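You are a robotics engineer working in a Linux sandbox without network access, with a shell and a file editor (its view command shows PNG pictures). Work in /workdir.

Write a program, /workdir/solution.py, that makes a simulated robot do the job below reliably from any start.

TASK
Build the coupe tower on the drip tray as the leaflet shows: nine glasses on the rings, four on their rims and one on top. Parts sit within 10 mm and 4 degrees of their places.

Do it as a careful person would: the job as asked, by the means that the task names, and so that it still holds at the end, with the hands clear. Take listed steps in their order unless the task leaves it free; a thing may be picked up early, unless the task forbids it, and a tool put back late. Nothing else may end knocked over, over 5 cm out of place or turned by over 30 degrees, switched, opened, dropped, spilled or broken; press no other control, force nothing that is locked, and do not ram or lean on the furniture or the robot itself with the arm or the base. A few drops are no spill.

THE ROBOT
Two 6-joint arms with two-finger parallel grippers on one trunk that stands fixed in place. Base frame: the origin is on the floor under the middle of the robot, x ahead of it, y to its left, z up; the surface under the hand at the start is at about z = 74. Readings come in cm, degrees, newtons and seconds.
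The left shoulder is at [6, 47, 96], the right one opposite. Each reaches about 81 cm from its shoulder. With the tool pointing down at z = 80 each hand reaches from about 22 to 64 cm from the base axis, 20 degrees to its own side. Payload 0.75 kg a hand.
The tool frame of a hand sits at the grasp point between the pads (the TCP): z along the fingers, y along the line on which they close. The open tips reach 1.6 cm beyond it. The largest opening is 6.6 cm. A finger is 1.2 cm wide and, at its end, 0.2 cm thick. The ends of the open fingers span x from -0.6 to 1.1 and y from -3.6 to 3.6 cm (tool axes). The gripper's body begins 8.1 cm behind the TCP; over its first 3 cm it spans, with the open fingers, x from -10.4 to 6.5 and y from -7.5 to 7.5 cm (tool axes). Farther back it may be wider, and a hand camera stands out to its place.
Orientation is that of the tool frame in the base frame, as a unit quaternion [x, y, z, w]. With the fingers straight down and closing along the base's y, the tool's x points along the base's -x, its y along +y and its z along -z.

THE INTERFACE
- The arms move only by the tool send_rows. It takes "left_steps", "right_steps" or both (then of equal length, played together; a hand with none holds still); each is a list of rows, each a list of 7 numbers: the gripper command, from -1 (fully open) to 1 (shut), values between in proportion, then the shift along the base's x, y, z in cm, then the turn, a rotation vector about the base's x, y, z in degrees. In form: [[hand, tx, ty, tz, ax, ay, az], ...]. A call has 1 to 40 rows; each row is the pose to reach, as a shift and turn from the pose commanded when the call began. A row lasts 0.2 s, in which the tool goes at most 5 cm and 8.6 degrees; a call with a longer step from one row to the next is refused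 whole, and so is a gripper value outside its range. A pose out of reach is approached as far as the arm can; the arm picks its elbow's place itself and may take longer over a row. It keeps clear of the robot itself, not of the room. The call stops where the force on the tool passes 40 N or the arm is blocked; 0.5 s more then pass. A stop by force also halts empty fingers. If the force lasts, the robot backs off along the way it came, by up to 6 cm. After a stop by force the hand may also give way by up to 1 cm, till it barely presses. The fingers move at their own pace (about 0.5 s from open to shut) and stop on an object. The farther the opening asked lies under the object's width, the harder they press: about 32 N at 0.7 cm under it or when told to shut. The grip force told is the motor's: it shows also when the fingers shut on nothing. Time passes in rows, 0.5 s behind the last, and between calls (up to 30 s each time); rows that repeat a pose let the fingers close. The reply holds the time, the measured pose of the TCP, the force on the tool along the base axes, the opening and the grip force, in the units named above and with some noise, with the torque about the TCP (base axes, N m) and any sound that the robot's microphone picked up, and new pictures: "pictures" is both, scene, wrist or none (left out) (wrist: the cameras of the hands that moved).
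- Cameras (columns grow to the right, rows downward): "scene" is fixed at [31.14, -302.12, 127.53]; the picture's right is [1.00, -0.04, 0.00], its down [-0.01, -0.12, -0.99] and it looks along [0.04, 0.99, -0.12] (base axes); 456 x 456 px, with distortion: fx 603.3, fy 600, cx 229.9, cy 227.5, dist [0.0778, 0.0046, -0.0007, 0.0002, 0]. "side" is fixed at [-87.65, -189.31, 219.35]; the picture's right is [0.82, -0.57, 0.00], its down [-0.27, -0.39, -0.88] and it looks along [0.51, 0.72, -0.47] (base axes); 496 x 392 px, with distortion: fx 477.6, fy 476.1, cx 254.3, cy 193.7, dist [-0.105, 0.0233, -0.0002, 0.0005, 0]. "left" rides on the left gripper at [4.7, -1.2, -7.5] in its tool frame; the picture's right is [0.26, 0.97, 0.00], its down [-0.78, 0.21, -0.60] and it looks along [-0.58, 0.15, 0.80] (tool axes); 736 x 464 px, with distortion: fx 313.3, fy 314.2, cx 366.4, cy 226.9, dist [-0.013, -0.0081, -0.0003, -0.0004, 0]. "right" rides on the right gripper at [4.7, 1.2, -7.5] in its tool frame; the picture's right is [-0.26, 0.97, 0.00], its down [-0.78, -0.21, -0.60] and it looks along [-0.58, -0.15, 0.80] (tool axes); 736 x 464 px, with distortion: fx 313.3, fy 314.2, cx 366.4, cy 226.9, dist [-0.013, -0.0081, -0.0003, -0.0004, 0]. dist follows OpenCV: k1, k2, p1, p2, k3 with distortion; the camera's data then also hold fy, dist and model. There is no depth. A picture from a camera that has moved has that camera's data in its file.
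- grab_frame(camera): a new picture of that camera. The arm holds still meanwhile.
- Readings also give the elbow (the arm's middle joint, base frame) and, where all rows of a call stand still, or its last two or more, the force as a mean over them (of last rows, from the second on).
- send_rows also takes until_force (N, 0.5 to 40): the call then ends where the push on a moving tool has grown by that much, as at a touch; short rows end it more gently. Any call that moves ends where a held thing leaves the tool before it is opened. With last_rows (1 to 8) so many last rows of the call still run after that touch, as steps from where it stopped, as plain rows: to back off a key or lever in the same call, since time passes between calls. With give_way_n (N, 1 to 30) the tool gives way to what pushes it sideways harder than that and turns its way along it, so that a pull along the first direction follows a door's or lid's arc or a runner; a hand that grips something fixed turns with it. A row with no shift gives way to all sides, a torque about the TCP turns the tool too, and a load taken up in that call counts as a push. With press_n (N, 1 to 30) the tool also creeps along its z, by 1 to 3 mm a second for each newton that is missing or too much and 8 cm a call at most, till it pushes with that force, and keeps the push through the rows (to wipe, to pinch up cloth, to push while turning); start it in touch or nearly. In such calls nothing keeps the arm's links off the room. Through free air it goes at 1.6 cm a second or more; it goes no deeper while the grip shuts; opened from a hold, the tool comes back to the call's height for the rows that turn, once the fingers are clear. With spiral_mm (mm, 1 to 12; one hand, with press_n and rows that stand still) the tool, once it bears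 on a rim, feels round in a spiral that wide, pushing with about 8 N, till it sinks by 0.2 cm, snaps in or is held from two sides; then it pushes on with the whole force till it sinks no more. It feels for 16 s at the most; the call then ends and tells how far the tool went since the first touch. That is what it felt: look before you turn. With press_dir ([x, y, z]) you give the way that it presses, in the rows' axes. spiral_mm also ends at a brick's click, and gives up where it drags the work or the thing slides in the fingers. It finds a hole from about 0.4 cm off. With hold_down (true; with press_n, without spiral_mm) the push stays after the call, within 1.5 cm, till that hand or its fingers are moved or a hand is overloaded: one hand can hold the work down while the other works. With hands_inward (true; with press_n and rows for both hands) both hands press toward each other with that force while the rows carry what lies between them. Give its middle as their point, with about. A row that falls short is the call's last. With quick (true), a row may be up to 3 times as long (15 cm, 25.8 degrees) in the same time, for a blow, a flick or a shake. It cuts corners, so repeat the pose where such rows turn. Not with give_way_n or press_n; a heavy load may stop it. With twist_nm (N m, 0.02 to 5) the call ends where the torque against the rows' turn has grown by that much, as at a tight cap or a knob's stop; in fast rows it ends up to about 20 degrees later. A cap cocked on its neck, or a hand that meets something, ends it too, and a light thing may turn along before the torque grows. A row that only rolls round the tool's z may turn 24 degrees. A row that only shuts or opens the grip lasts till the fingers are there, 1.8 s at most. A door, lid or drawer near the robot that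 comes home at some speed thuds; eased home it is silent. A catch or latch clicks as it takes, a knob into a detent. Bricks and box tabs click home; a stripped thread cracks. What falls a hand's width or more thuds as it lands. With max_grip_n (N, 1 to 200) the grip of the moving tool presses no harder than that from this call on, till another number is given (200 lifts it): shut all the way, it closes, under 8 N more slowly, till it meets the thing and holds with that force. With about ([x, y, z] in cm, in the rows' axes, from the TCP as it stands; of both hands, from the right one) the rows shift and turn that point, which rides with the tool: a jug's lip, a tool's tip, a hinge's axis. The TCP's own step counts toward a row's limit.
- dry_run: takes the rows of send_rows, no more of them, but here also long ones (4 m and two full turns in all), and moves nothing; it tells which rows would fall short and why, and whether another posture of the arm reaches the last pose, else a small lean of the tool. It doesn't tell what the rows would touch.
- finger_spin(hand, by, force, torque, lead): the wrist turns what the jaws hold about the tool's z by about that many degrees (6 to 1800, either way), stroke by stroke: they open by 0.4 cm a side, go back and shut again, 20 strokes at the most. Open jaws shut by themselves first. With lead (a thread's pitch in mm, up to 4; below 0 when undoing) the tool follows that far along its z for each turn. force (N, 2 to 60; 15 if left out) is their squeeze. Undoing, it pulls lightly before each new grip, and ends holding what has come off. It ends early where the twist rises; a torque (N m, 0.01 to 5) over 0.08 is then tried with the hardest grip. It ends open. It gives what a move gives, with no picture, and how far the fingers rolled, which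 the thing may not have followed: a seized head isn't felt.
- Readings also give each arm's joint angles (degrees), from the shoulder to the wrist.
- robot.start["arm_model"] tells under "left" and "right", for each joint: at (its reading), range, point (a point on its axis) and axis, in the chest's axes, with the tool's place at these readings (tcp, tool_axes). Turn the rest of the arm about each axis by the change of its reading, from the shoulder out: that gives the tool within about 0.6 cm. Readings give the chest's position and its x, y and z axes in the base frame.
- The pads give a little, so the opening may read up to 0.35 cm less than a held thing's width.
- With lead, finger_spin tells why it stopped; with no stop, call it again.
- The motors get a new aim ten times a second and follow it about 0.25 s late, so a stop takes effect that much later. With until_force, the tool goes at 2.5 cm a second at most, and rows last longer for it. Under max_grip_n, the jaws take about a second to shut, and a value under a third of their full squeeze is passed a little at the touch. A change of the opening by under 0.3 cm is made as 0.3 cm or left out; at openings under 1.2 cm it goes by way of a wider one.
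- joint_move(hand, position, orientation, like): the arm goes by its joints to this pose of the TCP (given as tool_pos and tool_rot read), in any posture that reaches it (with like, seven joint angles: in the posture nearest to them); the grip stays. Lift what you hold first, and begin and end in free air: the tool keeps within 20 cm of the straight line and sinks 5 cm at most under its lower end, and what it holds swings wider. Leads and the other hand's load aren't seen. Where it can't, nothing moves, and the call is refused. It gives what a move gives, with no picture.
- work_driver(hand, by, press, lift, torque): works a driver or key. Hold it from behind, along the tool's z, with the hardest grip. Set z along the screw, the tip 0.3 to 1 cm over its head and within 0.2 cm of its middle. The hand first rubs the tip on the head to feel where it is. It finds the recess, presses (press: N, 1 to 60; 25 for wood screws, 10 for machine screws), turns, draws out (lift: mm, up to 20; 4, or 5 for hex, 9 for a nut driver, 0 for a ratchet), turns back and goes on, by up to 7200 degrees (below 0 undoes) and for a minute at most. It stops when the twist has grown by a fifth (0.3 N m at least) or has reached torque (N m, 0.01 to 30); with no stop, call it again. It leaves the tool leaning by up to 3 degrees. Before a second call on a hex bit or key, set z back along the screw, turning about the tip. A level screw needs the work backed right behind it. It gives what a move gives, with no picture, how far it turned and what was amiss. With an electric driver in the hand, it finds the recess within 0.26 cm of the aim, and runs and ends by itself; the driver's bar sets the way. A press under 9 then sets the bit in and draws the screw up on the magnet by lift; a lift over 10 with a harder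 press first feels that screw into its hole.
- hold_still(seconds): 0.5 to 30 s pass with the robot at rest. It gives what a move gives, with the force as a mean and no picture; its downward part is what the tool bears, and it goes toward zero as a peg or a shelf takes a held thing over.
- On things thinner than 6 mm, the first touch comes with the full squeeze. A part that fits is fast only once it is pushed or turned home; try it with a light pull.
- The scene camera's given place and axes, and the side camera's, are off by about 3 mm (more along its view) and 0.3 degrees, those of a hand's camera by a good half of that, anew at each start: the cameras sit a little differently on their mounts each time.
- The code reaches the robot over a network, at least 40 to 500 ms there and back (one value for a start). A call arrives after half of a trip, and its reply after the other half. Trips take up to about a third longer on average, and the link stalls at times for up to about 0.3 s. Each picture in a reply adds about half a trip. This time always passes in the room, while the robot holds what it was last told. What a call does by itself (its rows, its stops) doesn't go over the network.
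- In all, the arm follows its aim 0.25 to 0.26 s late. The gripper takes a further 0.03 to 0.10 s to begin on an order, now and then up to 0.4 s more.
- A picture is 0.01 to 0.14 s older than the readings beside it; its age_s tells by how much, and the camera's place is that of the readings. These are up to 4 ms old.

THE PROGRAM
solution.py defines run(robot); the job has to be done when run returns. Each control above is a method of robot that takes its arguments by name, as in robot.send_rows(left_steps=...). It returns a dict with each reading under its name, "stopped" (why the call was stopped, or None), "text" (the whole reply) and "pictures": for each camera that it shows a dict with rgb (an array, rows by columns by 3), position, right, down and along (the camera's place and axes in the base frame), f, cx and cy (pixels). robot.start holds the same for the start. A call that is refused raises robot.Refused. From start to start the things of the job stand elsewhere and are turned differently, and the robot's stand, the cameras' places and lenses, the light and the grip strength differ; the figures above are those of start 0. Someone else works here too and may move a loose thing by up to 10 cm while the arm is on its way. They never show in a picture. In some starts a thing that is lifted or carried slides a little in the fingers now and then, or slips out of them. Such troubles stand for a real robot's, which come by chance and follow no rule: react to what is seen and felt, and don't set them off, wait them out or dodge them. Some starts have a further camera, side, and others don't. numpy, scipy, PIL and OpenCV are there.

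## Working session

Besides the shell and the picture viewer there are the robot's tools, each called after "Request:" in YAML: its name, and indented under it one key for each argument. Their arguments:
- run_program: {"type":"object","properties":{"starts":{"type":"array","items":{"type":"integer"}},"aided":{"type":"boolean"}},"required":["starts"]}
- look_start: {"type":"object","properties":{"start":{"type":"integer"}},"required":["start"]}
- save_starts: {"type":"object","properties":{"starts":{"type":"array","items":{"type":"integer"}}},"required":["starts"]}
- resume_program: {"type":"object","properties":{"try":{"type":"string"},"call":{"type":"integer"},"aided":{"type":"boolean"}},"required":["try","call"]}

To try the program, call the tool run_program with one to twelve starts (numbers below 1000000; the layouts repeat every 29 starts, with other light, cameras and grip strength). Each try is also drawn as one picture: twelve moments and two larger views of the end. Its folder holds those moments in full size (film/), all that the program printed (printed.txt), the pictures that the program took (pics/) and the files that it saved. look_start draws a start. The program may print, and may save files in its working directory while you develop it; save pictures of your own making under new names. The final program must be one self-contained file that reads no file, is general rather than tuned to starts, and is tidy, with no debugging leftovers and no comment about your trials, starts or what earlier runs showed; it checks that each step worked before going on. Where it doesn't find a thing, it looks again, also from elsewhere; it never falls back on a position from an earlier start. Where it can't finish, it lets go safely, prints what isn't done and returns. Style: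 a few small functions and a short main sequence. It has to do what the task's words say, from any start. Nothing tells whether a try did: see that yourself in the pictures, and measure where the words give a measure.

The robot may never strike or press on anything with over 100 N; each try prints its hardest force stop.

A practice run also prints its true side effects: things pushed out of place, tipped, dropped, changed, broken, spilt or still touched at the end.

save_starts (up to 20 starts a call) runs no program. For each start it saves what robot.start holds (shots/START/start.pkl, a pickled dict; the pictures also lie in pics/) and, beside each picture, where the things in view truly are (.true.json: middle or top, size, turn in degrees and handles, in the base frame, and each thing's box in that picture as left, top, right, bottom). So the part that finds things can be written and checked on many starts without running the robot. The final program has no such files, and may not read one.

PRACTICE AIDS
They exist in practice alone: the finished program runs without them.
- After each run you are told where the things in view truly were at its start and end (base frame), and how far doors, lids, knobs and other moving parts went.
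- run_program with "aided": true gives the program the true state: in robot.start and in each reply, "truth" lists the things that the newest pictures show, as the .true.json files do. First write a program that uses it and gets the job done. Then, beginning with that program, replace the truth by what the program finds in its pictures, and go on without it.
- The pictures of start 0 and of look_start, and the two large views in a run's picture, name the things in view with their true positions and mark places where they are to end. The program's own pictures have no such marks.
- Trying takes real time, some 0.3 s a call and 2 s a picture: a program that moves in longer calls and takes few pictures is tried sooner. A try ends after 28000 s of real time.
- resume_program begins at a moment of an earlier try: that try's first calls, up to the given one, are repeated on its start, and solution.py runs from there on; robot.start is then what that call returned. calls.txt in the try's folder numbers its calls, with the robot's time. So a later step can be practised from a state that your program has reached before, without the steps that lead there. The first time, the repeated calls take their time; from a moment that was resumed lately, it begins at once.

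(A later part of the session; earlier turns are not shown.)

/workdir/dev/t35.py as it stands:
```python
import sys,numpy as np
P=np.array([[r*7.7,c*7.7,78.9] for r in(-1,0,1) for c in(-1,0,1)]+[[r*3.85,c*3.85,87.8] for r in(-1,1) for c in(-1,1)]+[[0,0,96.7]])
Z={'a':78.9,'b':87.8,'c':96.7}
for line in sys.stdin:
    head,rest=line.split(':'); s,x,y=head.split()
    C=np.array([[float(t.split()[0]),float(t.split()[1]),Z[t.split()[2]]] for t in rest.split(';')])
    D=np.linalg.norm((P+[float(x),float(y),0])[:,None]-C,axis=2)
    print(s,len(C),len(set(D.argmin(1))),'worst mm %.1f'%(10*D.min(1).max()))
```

Request:
run_program:
  starts: [2003,2008,2012,2016,2020,2024,2028]

```text
start 2003: the program ran to its end; ended at 650 s after 531 calls; force stops 0; side effects: none; picture: runs/037_start2003/film.png
truly, at the start (base frame, cm): coupe middle [24.4, 15.6, 78.4], turned 97.0 degrees; coupe middle [36.5, 16.3, 78.4], turned 85.0 degrees; coupe middle [46.4, 15.6, 78.4], turned 90.0 degrees; coupe middle [31.5, 26.3, 78.4], turned 79.0 degrees; coupe middle [41.3, 25.7, 78.4], turned 90.0 degrees; coupe middle [52.7, 34.8, 78.4], turned 92.0 degrees; coupe middle [39.3, 36.5, 78.4], turned 10.0 degrees; coupe middle [27.4, -23.8, 78.4], turned 85.0 degrees; coupe middle [40.3, -46.6, 78.4], turned -111.0 degrees; coupe middle [43.6, -21.3, 78.4], turned 93.0 degrees; coupe middle [28.2, -33.3, 78.4], turned -179.0 degrees; coupe middle [37.8, -34.0, 78.4], turned 94.0 degrees; coupe middle [69.0, -28.8, 78.4], turned -19.0 degrees; coupe middle [26.1, -48.1, 78.4], turned 17.0 degrees; drip tray middle [38.5, -3.0, 74.8], turned -90.0 degrees; tower leaflet middle [67.2, 3.5, 87.3], turned -76.0 degrees
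truly, at the end (base frame, cm): coupe middle [38.5, -3.1, 78.9], turned 10.0 degrees; coupe middle [38.6, 4.6, 78.9], turned 73.0 degrees; coupe middle [46.6, 5.2, 78.9], turned 51.0 degrees; coupe middle [30.6, 4.8, 78.9], turned 65.0 degrees; coupe middle [30.7, -3.1, 78.9], turned 48.0 degrees; coupe middle [42.5, 0.8, 87.8], turned 86.0 degrees; coupe middle [34.6, 1.0, 87.8], turned -54.0 degrees; coupe middle [38.5, -10.9, 78.9], turned 111.0 degrees; coupe middle [34.5, -6.9, 87.8], turned -49.0 degrees; coupe middle [46.4, -10.9, 78.9], turned 120.0 degrees; coupe middle [30.5, -11.1, 78.9], turned -148.0 degrees; coupe middle [42.5, -7.0, 87.8], turned 154.0 degrees; coupe middle [46.6, -3.1, 78.9], turned -63.0 degrees; coupe middle [38.6, -2.9, 96.7], turned 137.0 degrees; absinthe glass middle [36.2, -57.5, 79.0], turned 90.0 degrees; absinthe glass middle [26.7, -57.5, 79.0], turned 90.0 degrees
The tower stands.

start 2008: the program ran to its end; ended at 652 s after 536 calls; force stops 0; side effects: none; picture: runs/037_start2008/film.png
truly, at the start (base frame, cm): coupe middle [33.0, 42.9, 78.4], turned -14.0 degrees; coupe middle [37.2, 21.7, 78.4], turned 90.0 degrees; coupe middle [47.8, 22.4, 78.4], turned 88.0 degrees; coupe middle [26.7, 24.1, 78.4], turned 128.0 degrees; coupe middle [46.8, 44.2, 78.4], turned -77.0 degrees; coupe middle [62.1, 31.8, 78.4], turned -39.0 degrees; coupe middle [48.3, 32.2, 78.4], turned 96.0 degrees; coupe middle [25.6, -16.0, 78.4], turned 91.0 degrees; coupe middle [40.8, -21.7, 78.4], turned 97.0 degrees; coupe middle [50.4, -16.1, 78.4], turned 91.0 degrees; coupe middle [26.9, -26.6, 78.4], turned 100.0 degrees; coupe middle [49.5, -36.0, 78.4], turned 79.0 degrees; coupe middle [60.6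, -35.7, 78.4], turned -71.0 degrees; coupe middle [32.2, -38.0, 78.4], turned 115.0 degrees; drip tray middle [38.5, 2.0, 74.8], turned -90.0 degrees; tower leaflet middle [66.9, 2.0, 87.3], turned -90.0 degrees
truly, at the end (base frame, cm): coupe middle [34.6, 6.2, 87.8], turned -64.0 degrees; coupe middle [46.6, 2.0, 78.9], turned 33.0 degrees; coupe middle [46.4, 9.9, 78.9], turned 75.0 degrees; coupe middle [38.5, 10.0, 78.9], turned 101.0 degrees; coupe middle [38.7, 2.1, 96.7], turned -155.0 degrees; coupe middle [30.6, 9.7, 78.9], turned 27.0 degrees; coupe middle [42.4, 6.2, 87.8], turned 59.0 degrees; coupe middle [38.5, 2.1, 78.9], turned 160.0 degrees; coupe middle [38.5, -5.8, 78.9], turned 114.0 degrees; coupe middle [46.7, -5.7, 78.9], turned 104.0 degrees; coupe middle [30.4, 2.1, 78.9], turned 144.0 degrees; coupe middle [42.3, -2.1, 87.8], turned 123.0 degrees; coupe middle [30.6, -5.8, 78.9], turned -124.0 degrees; coupe middle [34.7, -1.9, 87.8], turned 169.0 degrees; absinthe glass middle [36.2, -52.5, 79.0], turned 90.0 degrees; absinthe glass middle [26.7, -52.5, 79.0], turned 90.0 degrees
The tower stands.

start 2012: the program ran to its end; ended at 879 s after 577 calls; force stops 0; side effects: none; picture: runs/037_start2012/film.png
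truly, at the start (base frame, cm): coupe middle [31.4, 20.6, 78.4], turned 78.0 degrees; coupe middle [41.0, 21.5, 78.4], turned 90.0 degrees; coupe middle [71.8, 25.4, 78.4], turned 149.0 degrees; coupe middle [34.6, 31.5, 78.4], turned 88.0 degrees; coupe middle [53.9, 28.1, 78.4], turned 65.0 degrees; coupe middle [66.8, 37.6, 78.4], turned 151.0 degrees; coupe middle [45.9, 39.4, 78.4], turned -14.0 degrees; coupe middle [30.6, -16.5, 78.4], turned 89.0 degrees; coupe middle [40.5, -16.8, 78.4], turned -5.0 degrees; coupe middle [53.3, -16.0, 78.4], turned 87.0 degrees; coupe middle [29.9, -28.3, 78.4], turned 83.0 degrees; coupe middle [46.2, -27.0, 78.4], turned 94.0 degrees; coupe middle [58.5, -36.1, 78.4], turned -130.0 degrees; coupe middle [32.5, -42.6, 78.4], turned -168.0 degrees; drip tray middle [43.5, 2.0, 74.8], turned -90.0 degrees
truly, at the end (base frame, cm): coupe middle [51.5, 2.0, 78.9], turned 22.0 degrees; coupe middle [51.5, 10.0, 78.9], turned 66.0 degrees; coupe middle [47.8, 6.0, 87.8], turned -178.0 degrees; coupe middle [39.6, 6.1, 87.8], turned 51.0 degrees; coupe middle [35.6, 10.1, 78.9], turned 53.0 degrees; coupe middle [43.5, 9.8, 78.9], turned -146.0 degrees; coupe middle [43.5, 2.0, 96.7], turned -139.0 degrees; coupe middle [43.4, 2.1, 78.9], turned 149.0 degrees; coupe middle [43.5, -5.8, 78.9], turned 22.0 degrees; coupe middle [51.4, -6.0, 78.9], turned 119.0 degrees; coupe middle [35.4, -5.9, 78.9], turned 104.0 degrees; coupe middle [35.4, 2.2, 78.9], turned 151.0 degrees; coupe middle [47.3, -1.8, 87.8], turned -117.0 degrees; coupe middle [39.5, -2.0, 87.8], turned -83.0 degrees; absinthe glass middle [31.7, -52.5, 79.0], turned 90.0 degrees; absinthe glass middle [41.2, -52.5, 79.0], turned 90.0 degrees
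Trying again: a coupe is not where it was.
The tower stands.

start 2016: the program ran to its end; ended at 875 s after 583 calls; force stops 0; side effects: none; picture: runs/037_start2016/film.png
truly, at the start (base frame, cm): coupe middle [26.2, 15.8, 78.4], turned 78.0 degrees; coupe middle [37.2, 15.1, 78.4], turned 89.0 degrees; coupe middle [46.5, 16.5, 78.4], turned 90.0 degrees; coupe middle [28.6, 26.2, 78.4], turned 76.0 degrees; coupe middle [44.3, 31.7, 78.4], turned -168.0 degrees; coupe middle [61.6, 26.5, 78.4], turned -146.0 degrees; coupe middle [33.0, 36.7, 78.4], turned -167.0 degrees; coupe middle [25.2, -21.7, 78.4], turned 92.0 degrees; coupe middle [35.2, -21.5, 78.4], turned 90.0 degrees; coupe middle [44.8, -23.7, 78.4], turned 85.0 degrees; coupe middle [24.6, -32.7, 78.4], turned 91.0 degrees; coupe middle [43.5, -42.9, 78.4], turned -158.0 degrees; coupe middle [58.3, -37.7, 78.4], turned -117.0 degrees; coupe middle [29.0, -48.2, 78.4], turned -168.0 degrees; drip tray middle [38.5, -3.0, 74.8], turned -90.0 degrees; tower leaflet middle [65.4, -6.2, 87.3], turned -85.0 degrees
truly, at the end (base frame, cm): coupe middle [38.6, -3.1, 78.9], turned 13.0 degrees; coupe middle [46.5, 5.0, 78.9], turned 60.0 degrees; coupe middle [38.5, 5.2, 78.9], turned 72.0 degrees; coupe middle [30.7, -3.0, 78.9], turned 47.0 degrees; coupe middle [42.6, 1.0, 87.8], turned 110.0 degrees; coupe middle [30.5, 4.8, 78.9], turned -85.0 degrees; coupe middle [34.7, 1.1, 87.8], turned 132.0 degrees; coupe middle [46.3, -10.8, 78.9], turned 136.0 degrees; coupe middle [46.3, -3.0, 78.9], turned 134.0 degrees; coupe middle [38.5, -10.9, 78.9], turned 110.0 degrees; coupe middle [30.6, -10.8, 78.9], turned 123.0 degrees; coupe middle [34.6, -6.9,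 87.8], turned -112.0 degrees; coupe middle [42.4, -6.9, 87.8], turned -150.0 degrees; coupe middle [38.5, -3.0, 96.7], turned -50.0 degrees; absinthe glass middle [36.2, -57.5, 79.0], turned 90.0 degrees; absinthe glass middle [26.7, -57.5, 79.0], turned 90.0 degrees
Trying again: a coupe is not where it was.
The tower stands.

start 2020: the program ran to its end; ended at 791 s after 576 calls; force stops 0; side effects: none; picture: runs/037_start2020/film.png
truly, at the start (base frame, cm): coupe middle [36.4, 26.1, 78.4], turned 85.0 degrees; coupe middle [47.3, 26.0, 78.4], turned 87.0 degrees; coupe middle [56.5, 26.5, 78.4], turned 90.0 degrees; coupe middle [41.3, 36.7, 78.4], turned 91.0 degrees; coupe middle [51.2, 36.0, 78.4], turned 91.0 degrees; coupe middle [66.1, 36.8, 78.4], turned 96.0 degrees; coupe middle [46.5, 46.5, 78.4], turned 93.0 degrees; coupe middle [58.8, -36.5, 78.4], turned 179.0 degrees; coupe middle [41.0, -12.7, 78.4], turned 92.0 degrees; coupe middle [56.0, -11.8, 78.4], turned 79.0 degrees; coupe middle [36.9, -23.1, 78.4], turned 105.0 degrees; coupe middle [49.9, -23.2, 78.4], turned 68.0 degrees; coupe middle [63.4, -26.5, 78.4], turned 97.0 degrees; coupe middle [41.1, -37.0, 78.4], turned -136.0 degrees; drip tray middle [48.5, 7.0, 74.8], turned -90.0 degrees; tower leaflet middle [72.5, 5.5, 87.3], turned -91.0 degrees
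truly, at the end (base frame, cm): coupe middle [56.4, 14.8, 78.9], turned 50.0 degrees; coupe middle [40.7, 14.9, 78.9], turned 48.0 degrees; coupe middle [48.6, 15.1, 78.9], turned 69.0 degrees; coupe middle [44.5, 10.9, 87.8], turned 48.0 degrees; coupe middle [52.3, 10.9, 87.8], turned 12.0 degrees; coupe middle [56.4, 7.1, 78.9], turned 134.0 degrees; coupe middle [48.5, 6.9, 96.7], turned -39.0 degrees; coupe middle [52.5, 3.1, 87.8], turned -122.0 degrees; coupe middle [48.7, -0.9, 78.9], turned 143.0 degrees; coupe middle [56.6, -0.9, 78.9], turned 129.0 degrees; coupe middle [40.6, 7.2, 78.9], turned -176.0 degrees; coupe middle [40.7, -0.7, 78.9], turned 111.0 degrees; coupe middle [48.8, 7.0, 78.9], turned 147.0 degrees; coupe middle [44.7, 3.1, 87.8], turned -18.0 degrees; absinthe glass middle [36.7, -47.5, 79.0], turned 90.0 degrees; absinthe glass middle [46.2, -47.5, 79.0], turned 90.0 degrees
Trying again: a coupe is not where it was.
The tower stands.

start 2024: the program ran to its end; ended at 1007 s after 756 calls; force stops 0; side effects: none; picture: runs/037_start2024/film.png
truly, at the start (base frame, cm): coupe middle [30.9, 26.8, 78.4], turned 97.0 degrees; coupe middle [67.1, 29.8, 78.4], turned 83.0 degrees; coupe middle [50.3, 20.7, 78.4], turned 93.0 degrees; coupe middle [30.1, 44.6, 78.4], turned -154.0 degrees; coupe middle [43.9, 31.7, 78.4], turned 76.0 degrees; coupe middle [56.8, 30.7, 78.4], turned 90.0 degrees; coupe middle [57.5, 41.5, 78.4], turned 87.0 degrees; coupe middle [28.1, -16.4, 78.4], turned 87.0 degrees; coupe middle [38.0, -16.3, 78.4], turned 88.0 degrees; coupe middle [50.4, -16.5, 78.4], turned 95.0 degrees; coupe middle [36.1, -26.0, 78.4], turned 87.0 degrees; coupe middle [47.2, -26.8, 78.4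], turned 96.0 degrees; coupe middle [62.8, -30.5, 78.4], turned 104.0 degrees; coupe middle [31.3, -39.6, 78.4], turned 131.0 degrees; drip tray middle [43.5, 2.0, 74.8], turned -90.0 degrees; tower leaflet middle [70.0, -0.4, 87.3], turned -95.0 degrees
truly, at the end (base frame, cm): coupe middle [43.5, 9.7, 78.9], turned 80.0 degrees; coupe middle [51.2, 1.8, 78.9], turned 121.0 degrees; coupe middle [51.1, 10.0, 78.9], turned 63.0 degrees; coupe middle [43.4, 1.8, 96.7], turned 78.0 degrees; coupe middle [47.5, 5.8, 87.8], turned 16.0 degrees; coupe middle [35.5, 9.7, 78.9], turned 105.0 degrees; coupe middle [39.7, 5.7, 87.8], turned 116.0 degrees; coupe middle [43.5, 1.9, 78.9], turned 152.0 degrees; coupe middle [39.6, -2.1, 87.8], turned -162.0 degrees; coupe middle [51.4, -5.9, 78.9], turned 144.0 degrees; coupe middle [35.5, -6.1, 78.9], turned 140.0 degrees; coupe middle [35.5, 1.9, 78.9], turned 134.0 degrees; coupe middle [43.5, -5.9, 78.9], turned 72.0 degrees; coupe middle [47.4, -2.1, 87.8], turned -134.0 degrees; absinthe glass middle [31.7, -52.5, 79.0], turned 90.0 degrees; absinthe glass middle [41.2, -52.5, 79.0], turned 90.0 degrees
Trying again: the right arm stopped: stopped in row 6 (right hand): the held thing left the tool; the commanded pose is now the measured one.
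Trying again: a coupe is not where it was.
The tower stands.

start 2028: the program ran to its end; ended at 987 s after 574 calls; force stops 0; side effects: none; picture: runs/037_start2028/film.png
truly, at the start (base frame, cm): coupe middle [24.0, 14.9, 78.4], turned 92.0 degrees; coupe middle [33.4, 15.4, 78.4], turned 90.0 degrees; coupe middle [59.6, 40.0, 78.4], turned 120.0 degrees; coupe middle [25.1, 25.7, 78.4], turned 62.0 degrees; coupe middle [38.4, 25.3, 78.4], turned 96.0 degrees; coupe middle [54.0, 27.5, 78.4], turned -34.0 degrees; coupe middle [37.6, 37.6, 78.4], turned -60.0 degrees; coupe middle [25.5, -21.5, 78.4], turned 80.0 degrees; coupe middle [37.2, -20.9, 78.4], turned 92.0 degrees; coupe middle [48.2, -22.4, 78.4], turned 79.0 degrees; coupe middle [22.9, -33.6, 78.4], turned 88.0 degrees; coupe middle [37.4, -31.1, 78.4], turned -163.0 degrees; coupe middle [60.5, -39.7, 78.4], turned -57.0 degrees; coupe middle [39.8, -43.2, 78.4], turned 24.0 degrees; drip tray middle [38.5, -3.0, 74.8], turned -90.0 degrees; tower leaflet middle [64.7, -2.7, 87.3], turned -91.0 degrees
truly, at the end (base frame, cm): coupe middle [46.3, 5.0, 78.9], turned 25.0 degrees; coupe middle [38.6, -2.9, 78.9], turned 58.0 degrees; coupe middle [34.7, 1.0, 87.8], turned 142.0 degrees; coupe middle [30.5, -3.2, 78.9], turned 0.0 degrees; coupe middle [38.7, 4.7, 78.9], turned 79.0 degrees; coupe middle [30.5, 5.1, 78.9], turned 19.0 degrees; coupe middle [42.5, 0.8, 87.8], turned -137.0 degrees; coupe middle [46.4, -10.7, 78.9], turned 118.0 degrees; coupe middle [46.4, -3.0, 78.9], turned 141.0 degrees; coupe middle [38.5, -10.9, 78.9], turned 86.0 degrees; coupe middle [42.3, -7.1, 87.8], turned 159.0 degrees; coupe middle [30.6, -10.9, 78.9], turned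 -127.0 degrees; coupe middle [34.6, -6.8, 87.8], turned -114.0 degrees; coupe middle [38.5, -3.1, 96.7], turned 137.0 degrees; absinthe glass middle [36.2, -57.5, 79.0], turned 90.0 degrees; absinthe glass middle [26.7, -57.5, 79.0], turned 90.0 degrees
Trying again: a coupe is not where it was.
The tower stands.
```

```bash
cd /workdir; python3 dev/t35.py <<'E' | tee -a dev/final_scores.txt
2003 38.5 -3: 38.5 -3.1 a;38.6 4.6 a;46.6 5.2 a;30.6 4.8 a;30.7 -3.1 a;42.5 0.8 b;34.6 1.0 b;38.5 -10.9 a;34.5 -6.9 b;46.4 -10.9 a;30.5 -11.1 a;42.5 -7.0 b;46.6 -3.1 a;38.6 -2.9 c
2008 38.5 2: 34.6 6.2 b;46.6 2.0 a;46.4 9.9 a;38.5 10.0 a;38.7 2.1 c;30.6 9.7 a;42.4 6.2 b;38.5 2.1 a;38.5 -5.8 a;46.7 -5.7 a;30.4 2.1 a;42.3 -2.1 b;30.6 -5.8 a;34.7 -1.9 b
2012 43.5 2: 51.5 2.0 a;51.5 10.0 a;47.8 6.0 b;39.6 6.1 b;35.6 10.1 a;43.5 9.8 a;43.5 2.0 c;43.4 2.1 a;43.5 -5.8 a;51.4 -6.0 a;35.4 -5.9 a;35.4 2.2 a;47.3 -1.8 b;39.5 -2.0 b
2016 38.5 -3: 38.6 -3.1 a;46.5 5.0 a;38.5 5.2 a;30.7 -3.0 a;42.6 1.0 b;30.5 4.8 a;34.7 1.1 b;46.3 -10.8 a;46.3 -3.0 a;38.5 -10.9 a;30.6 -10.8 a;34.6 -6.9 b;42.4 -6.9 b;38.5 -3.0 c
2020 48.5 7: 56.4 14.8 a;40.7 14.9 a;48.6 15.1 a;44.5 10.9 b;52.3 10.9 b;56.4 7.1 a;48.5 6.9 c;52.5 3.1 b;48.7 -0.9 a;56.6 -0.9 a;40.6 7.2 a;40.7 -0.7 a;48.8 7.0 a;44.7 3.1 b
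2024 43.5 2: 43.5 9.7 a;51.2 1.8 a;51.1 10.0 a;43.4 1.8 c;47.5 5.8 b;35.5 9.7 a;39.7 5.7 b;43.5 1.9 a;39.6 -2.1 b;51.4 -5.9 a;35.5 -6.1 a;35.5 1.9 a;43.5 -5.9 a;47.4 -2.1 b
2028 38.5 -3: 46.3 5.0 a;38.6 -2.9 a;34.7 1.0 b;30.5 -3.2 a;38.7 4.7 a;30.5 5.1 a;42.5 0.8 b;46.4 -10.7 a;46.4 -3.0 a;38.5 -10.9 a;42.3 -7.1 b;30.6 -10.9 a;34.6 -6.8 b;38.5 -3.1 c
E
md5sum solution.py runs/037_start2028/solution.py runs/036_start1044/solution.py; grep -n -i "truth\|pickle\|open(\|debug\|trial\|start [0-9]" solution.py; grep -n "print(" solution.py
cd dev; L=$(ls ../runs/037_start2024/pics/*.png | sed 's/.*\///; s/_.*//' | sort -n | tail -1); echo last $L; python3 - <<'E'
import glob,cv2,numpy as np,os
ims=[]
for d in sorted(glob.glob('/workdir/runs/03[67]_*'))[-12:]:
    f=max(glob.glob(d+'/pics/*.png'),key=lambda f:int(os.path.basename(f).split('_')[0]))
    im=cv2.resize(cv2.imread(f)[:330,130:610],(384,264),interpolation=cv2.INTER_AREA); cv2.putText(im,d[-4:],(5,20),0,.6,(0,255,0),2); ims.append(im)
cv2.imwrite('/tmp/sheet.png',np.vstack([np.hstack(ims[i:i+4]) for i in range(0,12,4)]))
E
```

```text
2003 14 14 worst mm 6.4
2008 14 14 worst mm 5.0
2012 14 14 worst mm 4.7
2016 14 14 worst mm 5.0
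2020 14 14 worst mm 4.5
2024 14 14 worst mm 5.0
2028 14 14 worst mm 5.0
1819b5a2d9c7660e664dd349ca58a18b  solution.py
1819b5a2d9c7660e664dd349ca58a18b  runs/037_start2028/solution.py
1819b5a2d9c7660e664dd349ca58a18b  runs/036_start1044/solution.py
1028:        print(f'Trying again: {trouble}.')
1098:        print('The tower stands.')
1100:        print(f'Not done: {trouble}. {len(table.tower)} of {len(STEPS)} coupes are in the tower.')
last 813
```

View /tmp/sheet.png

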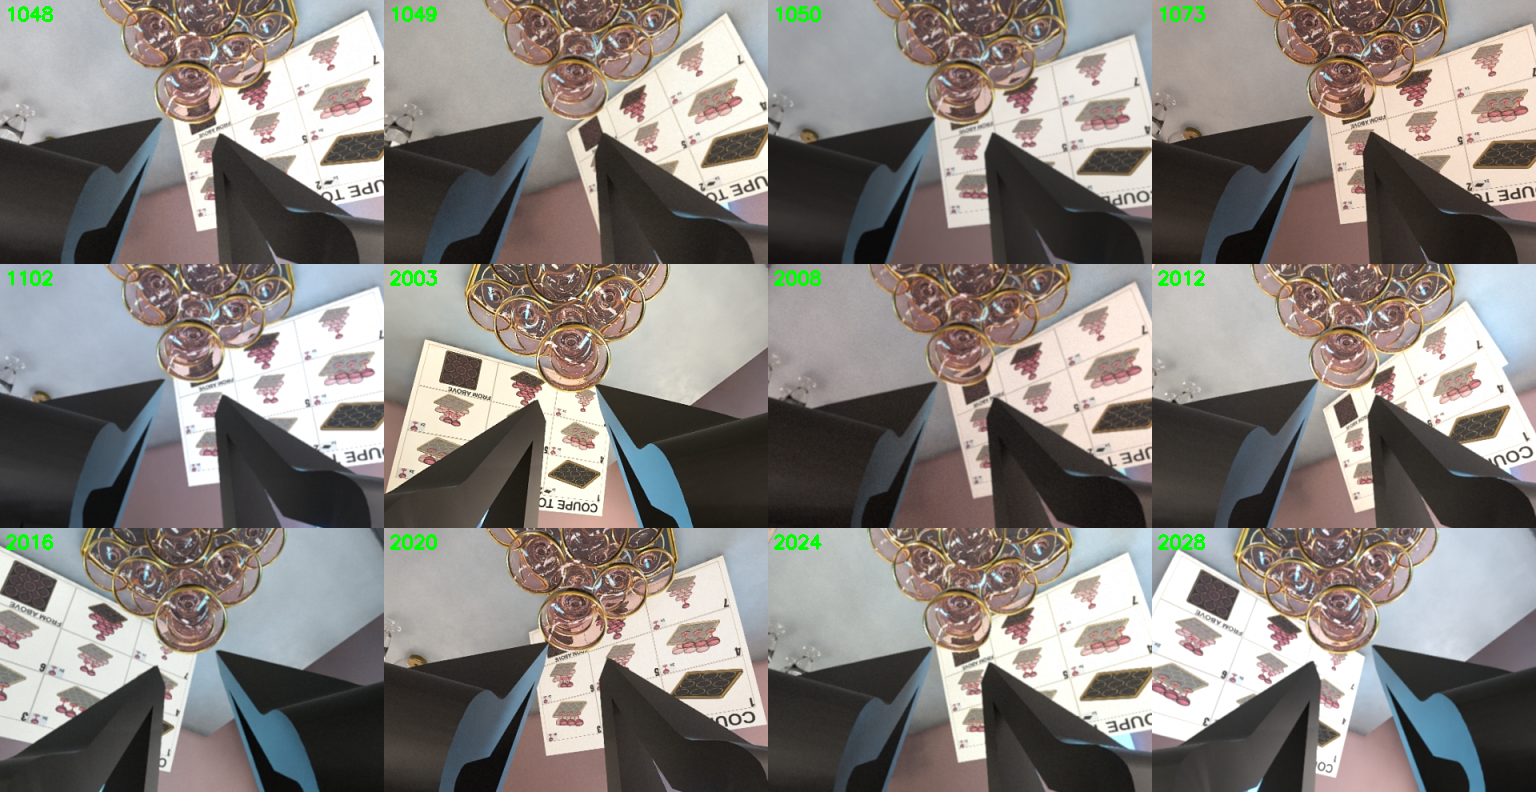

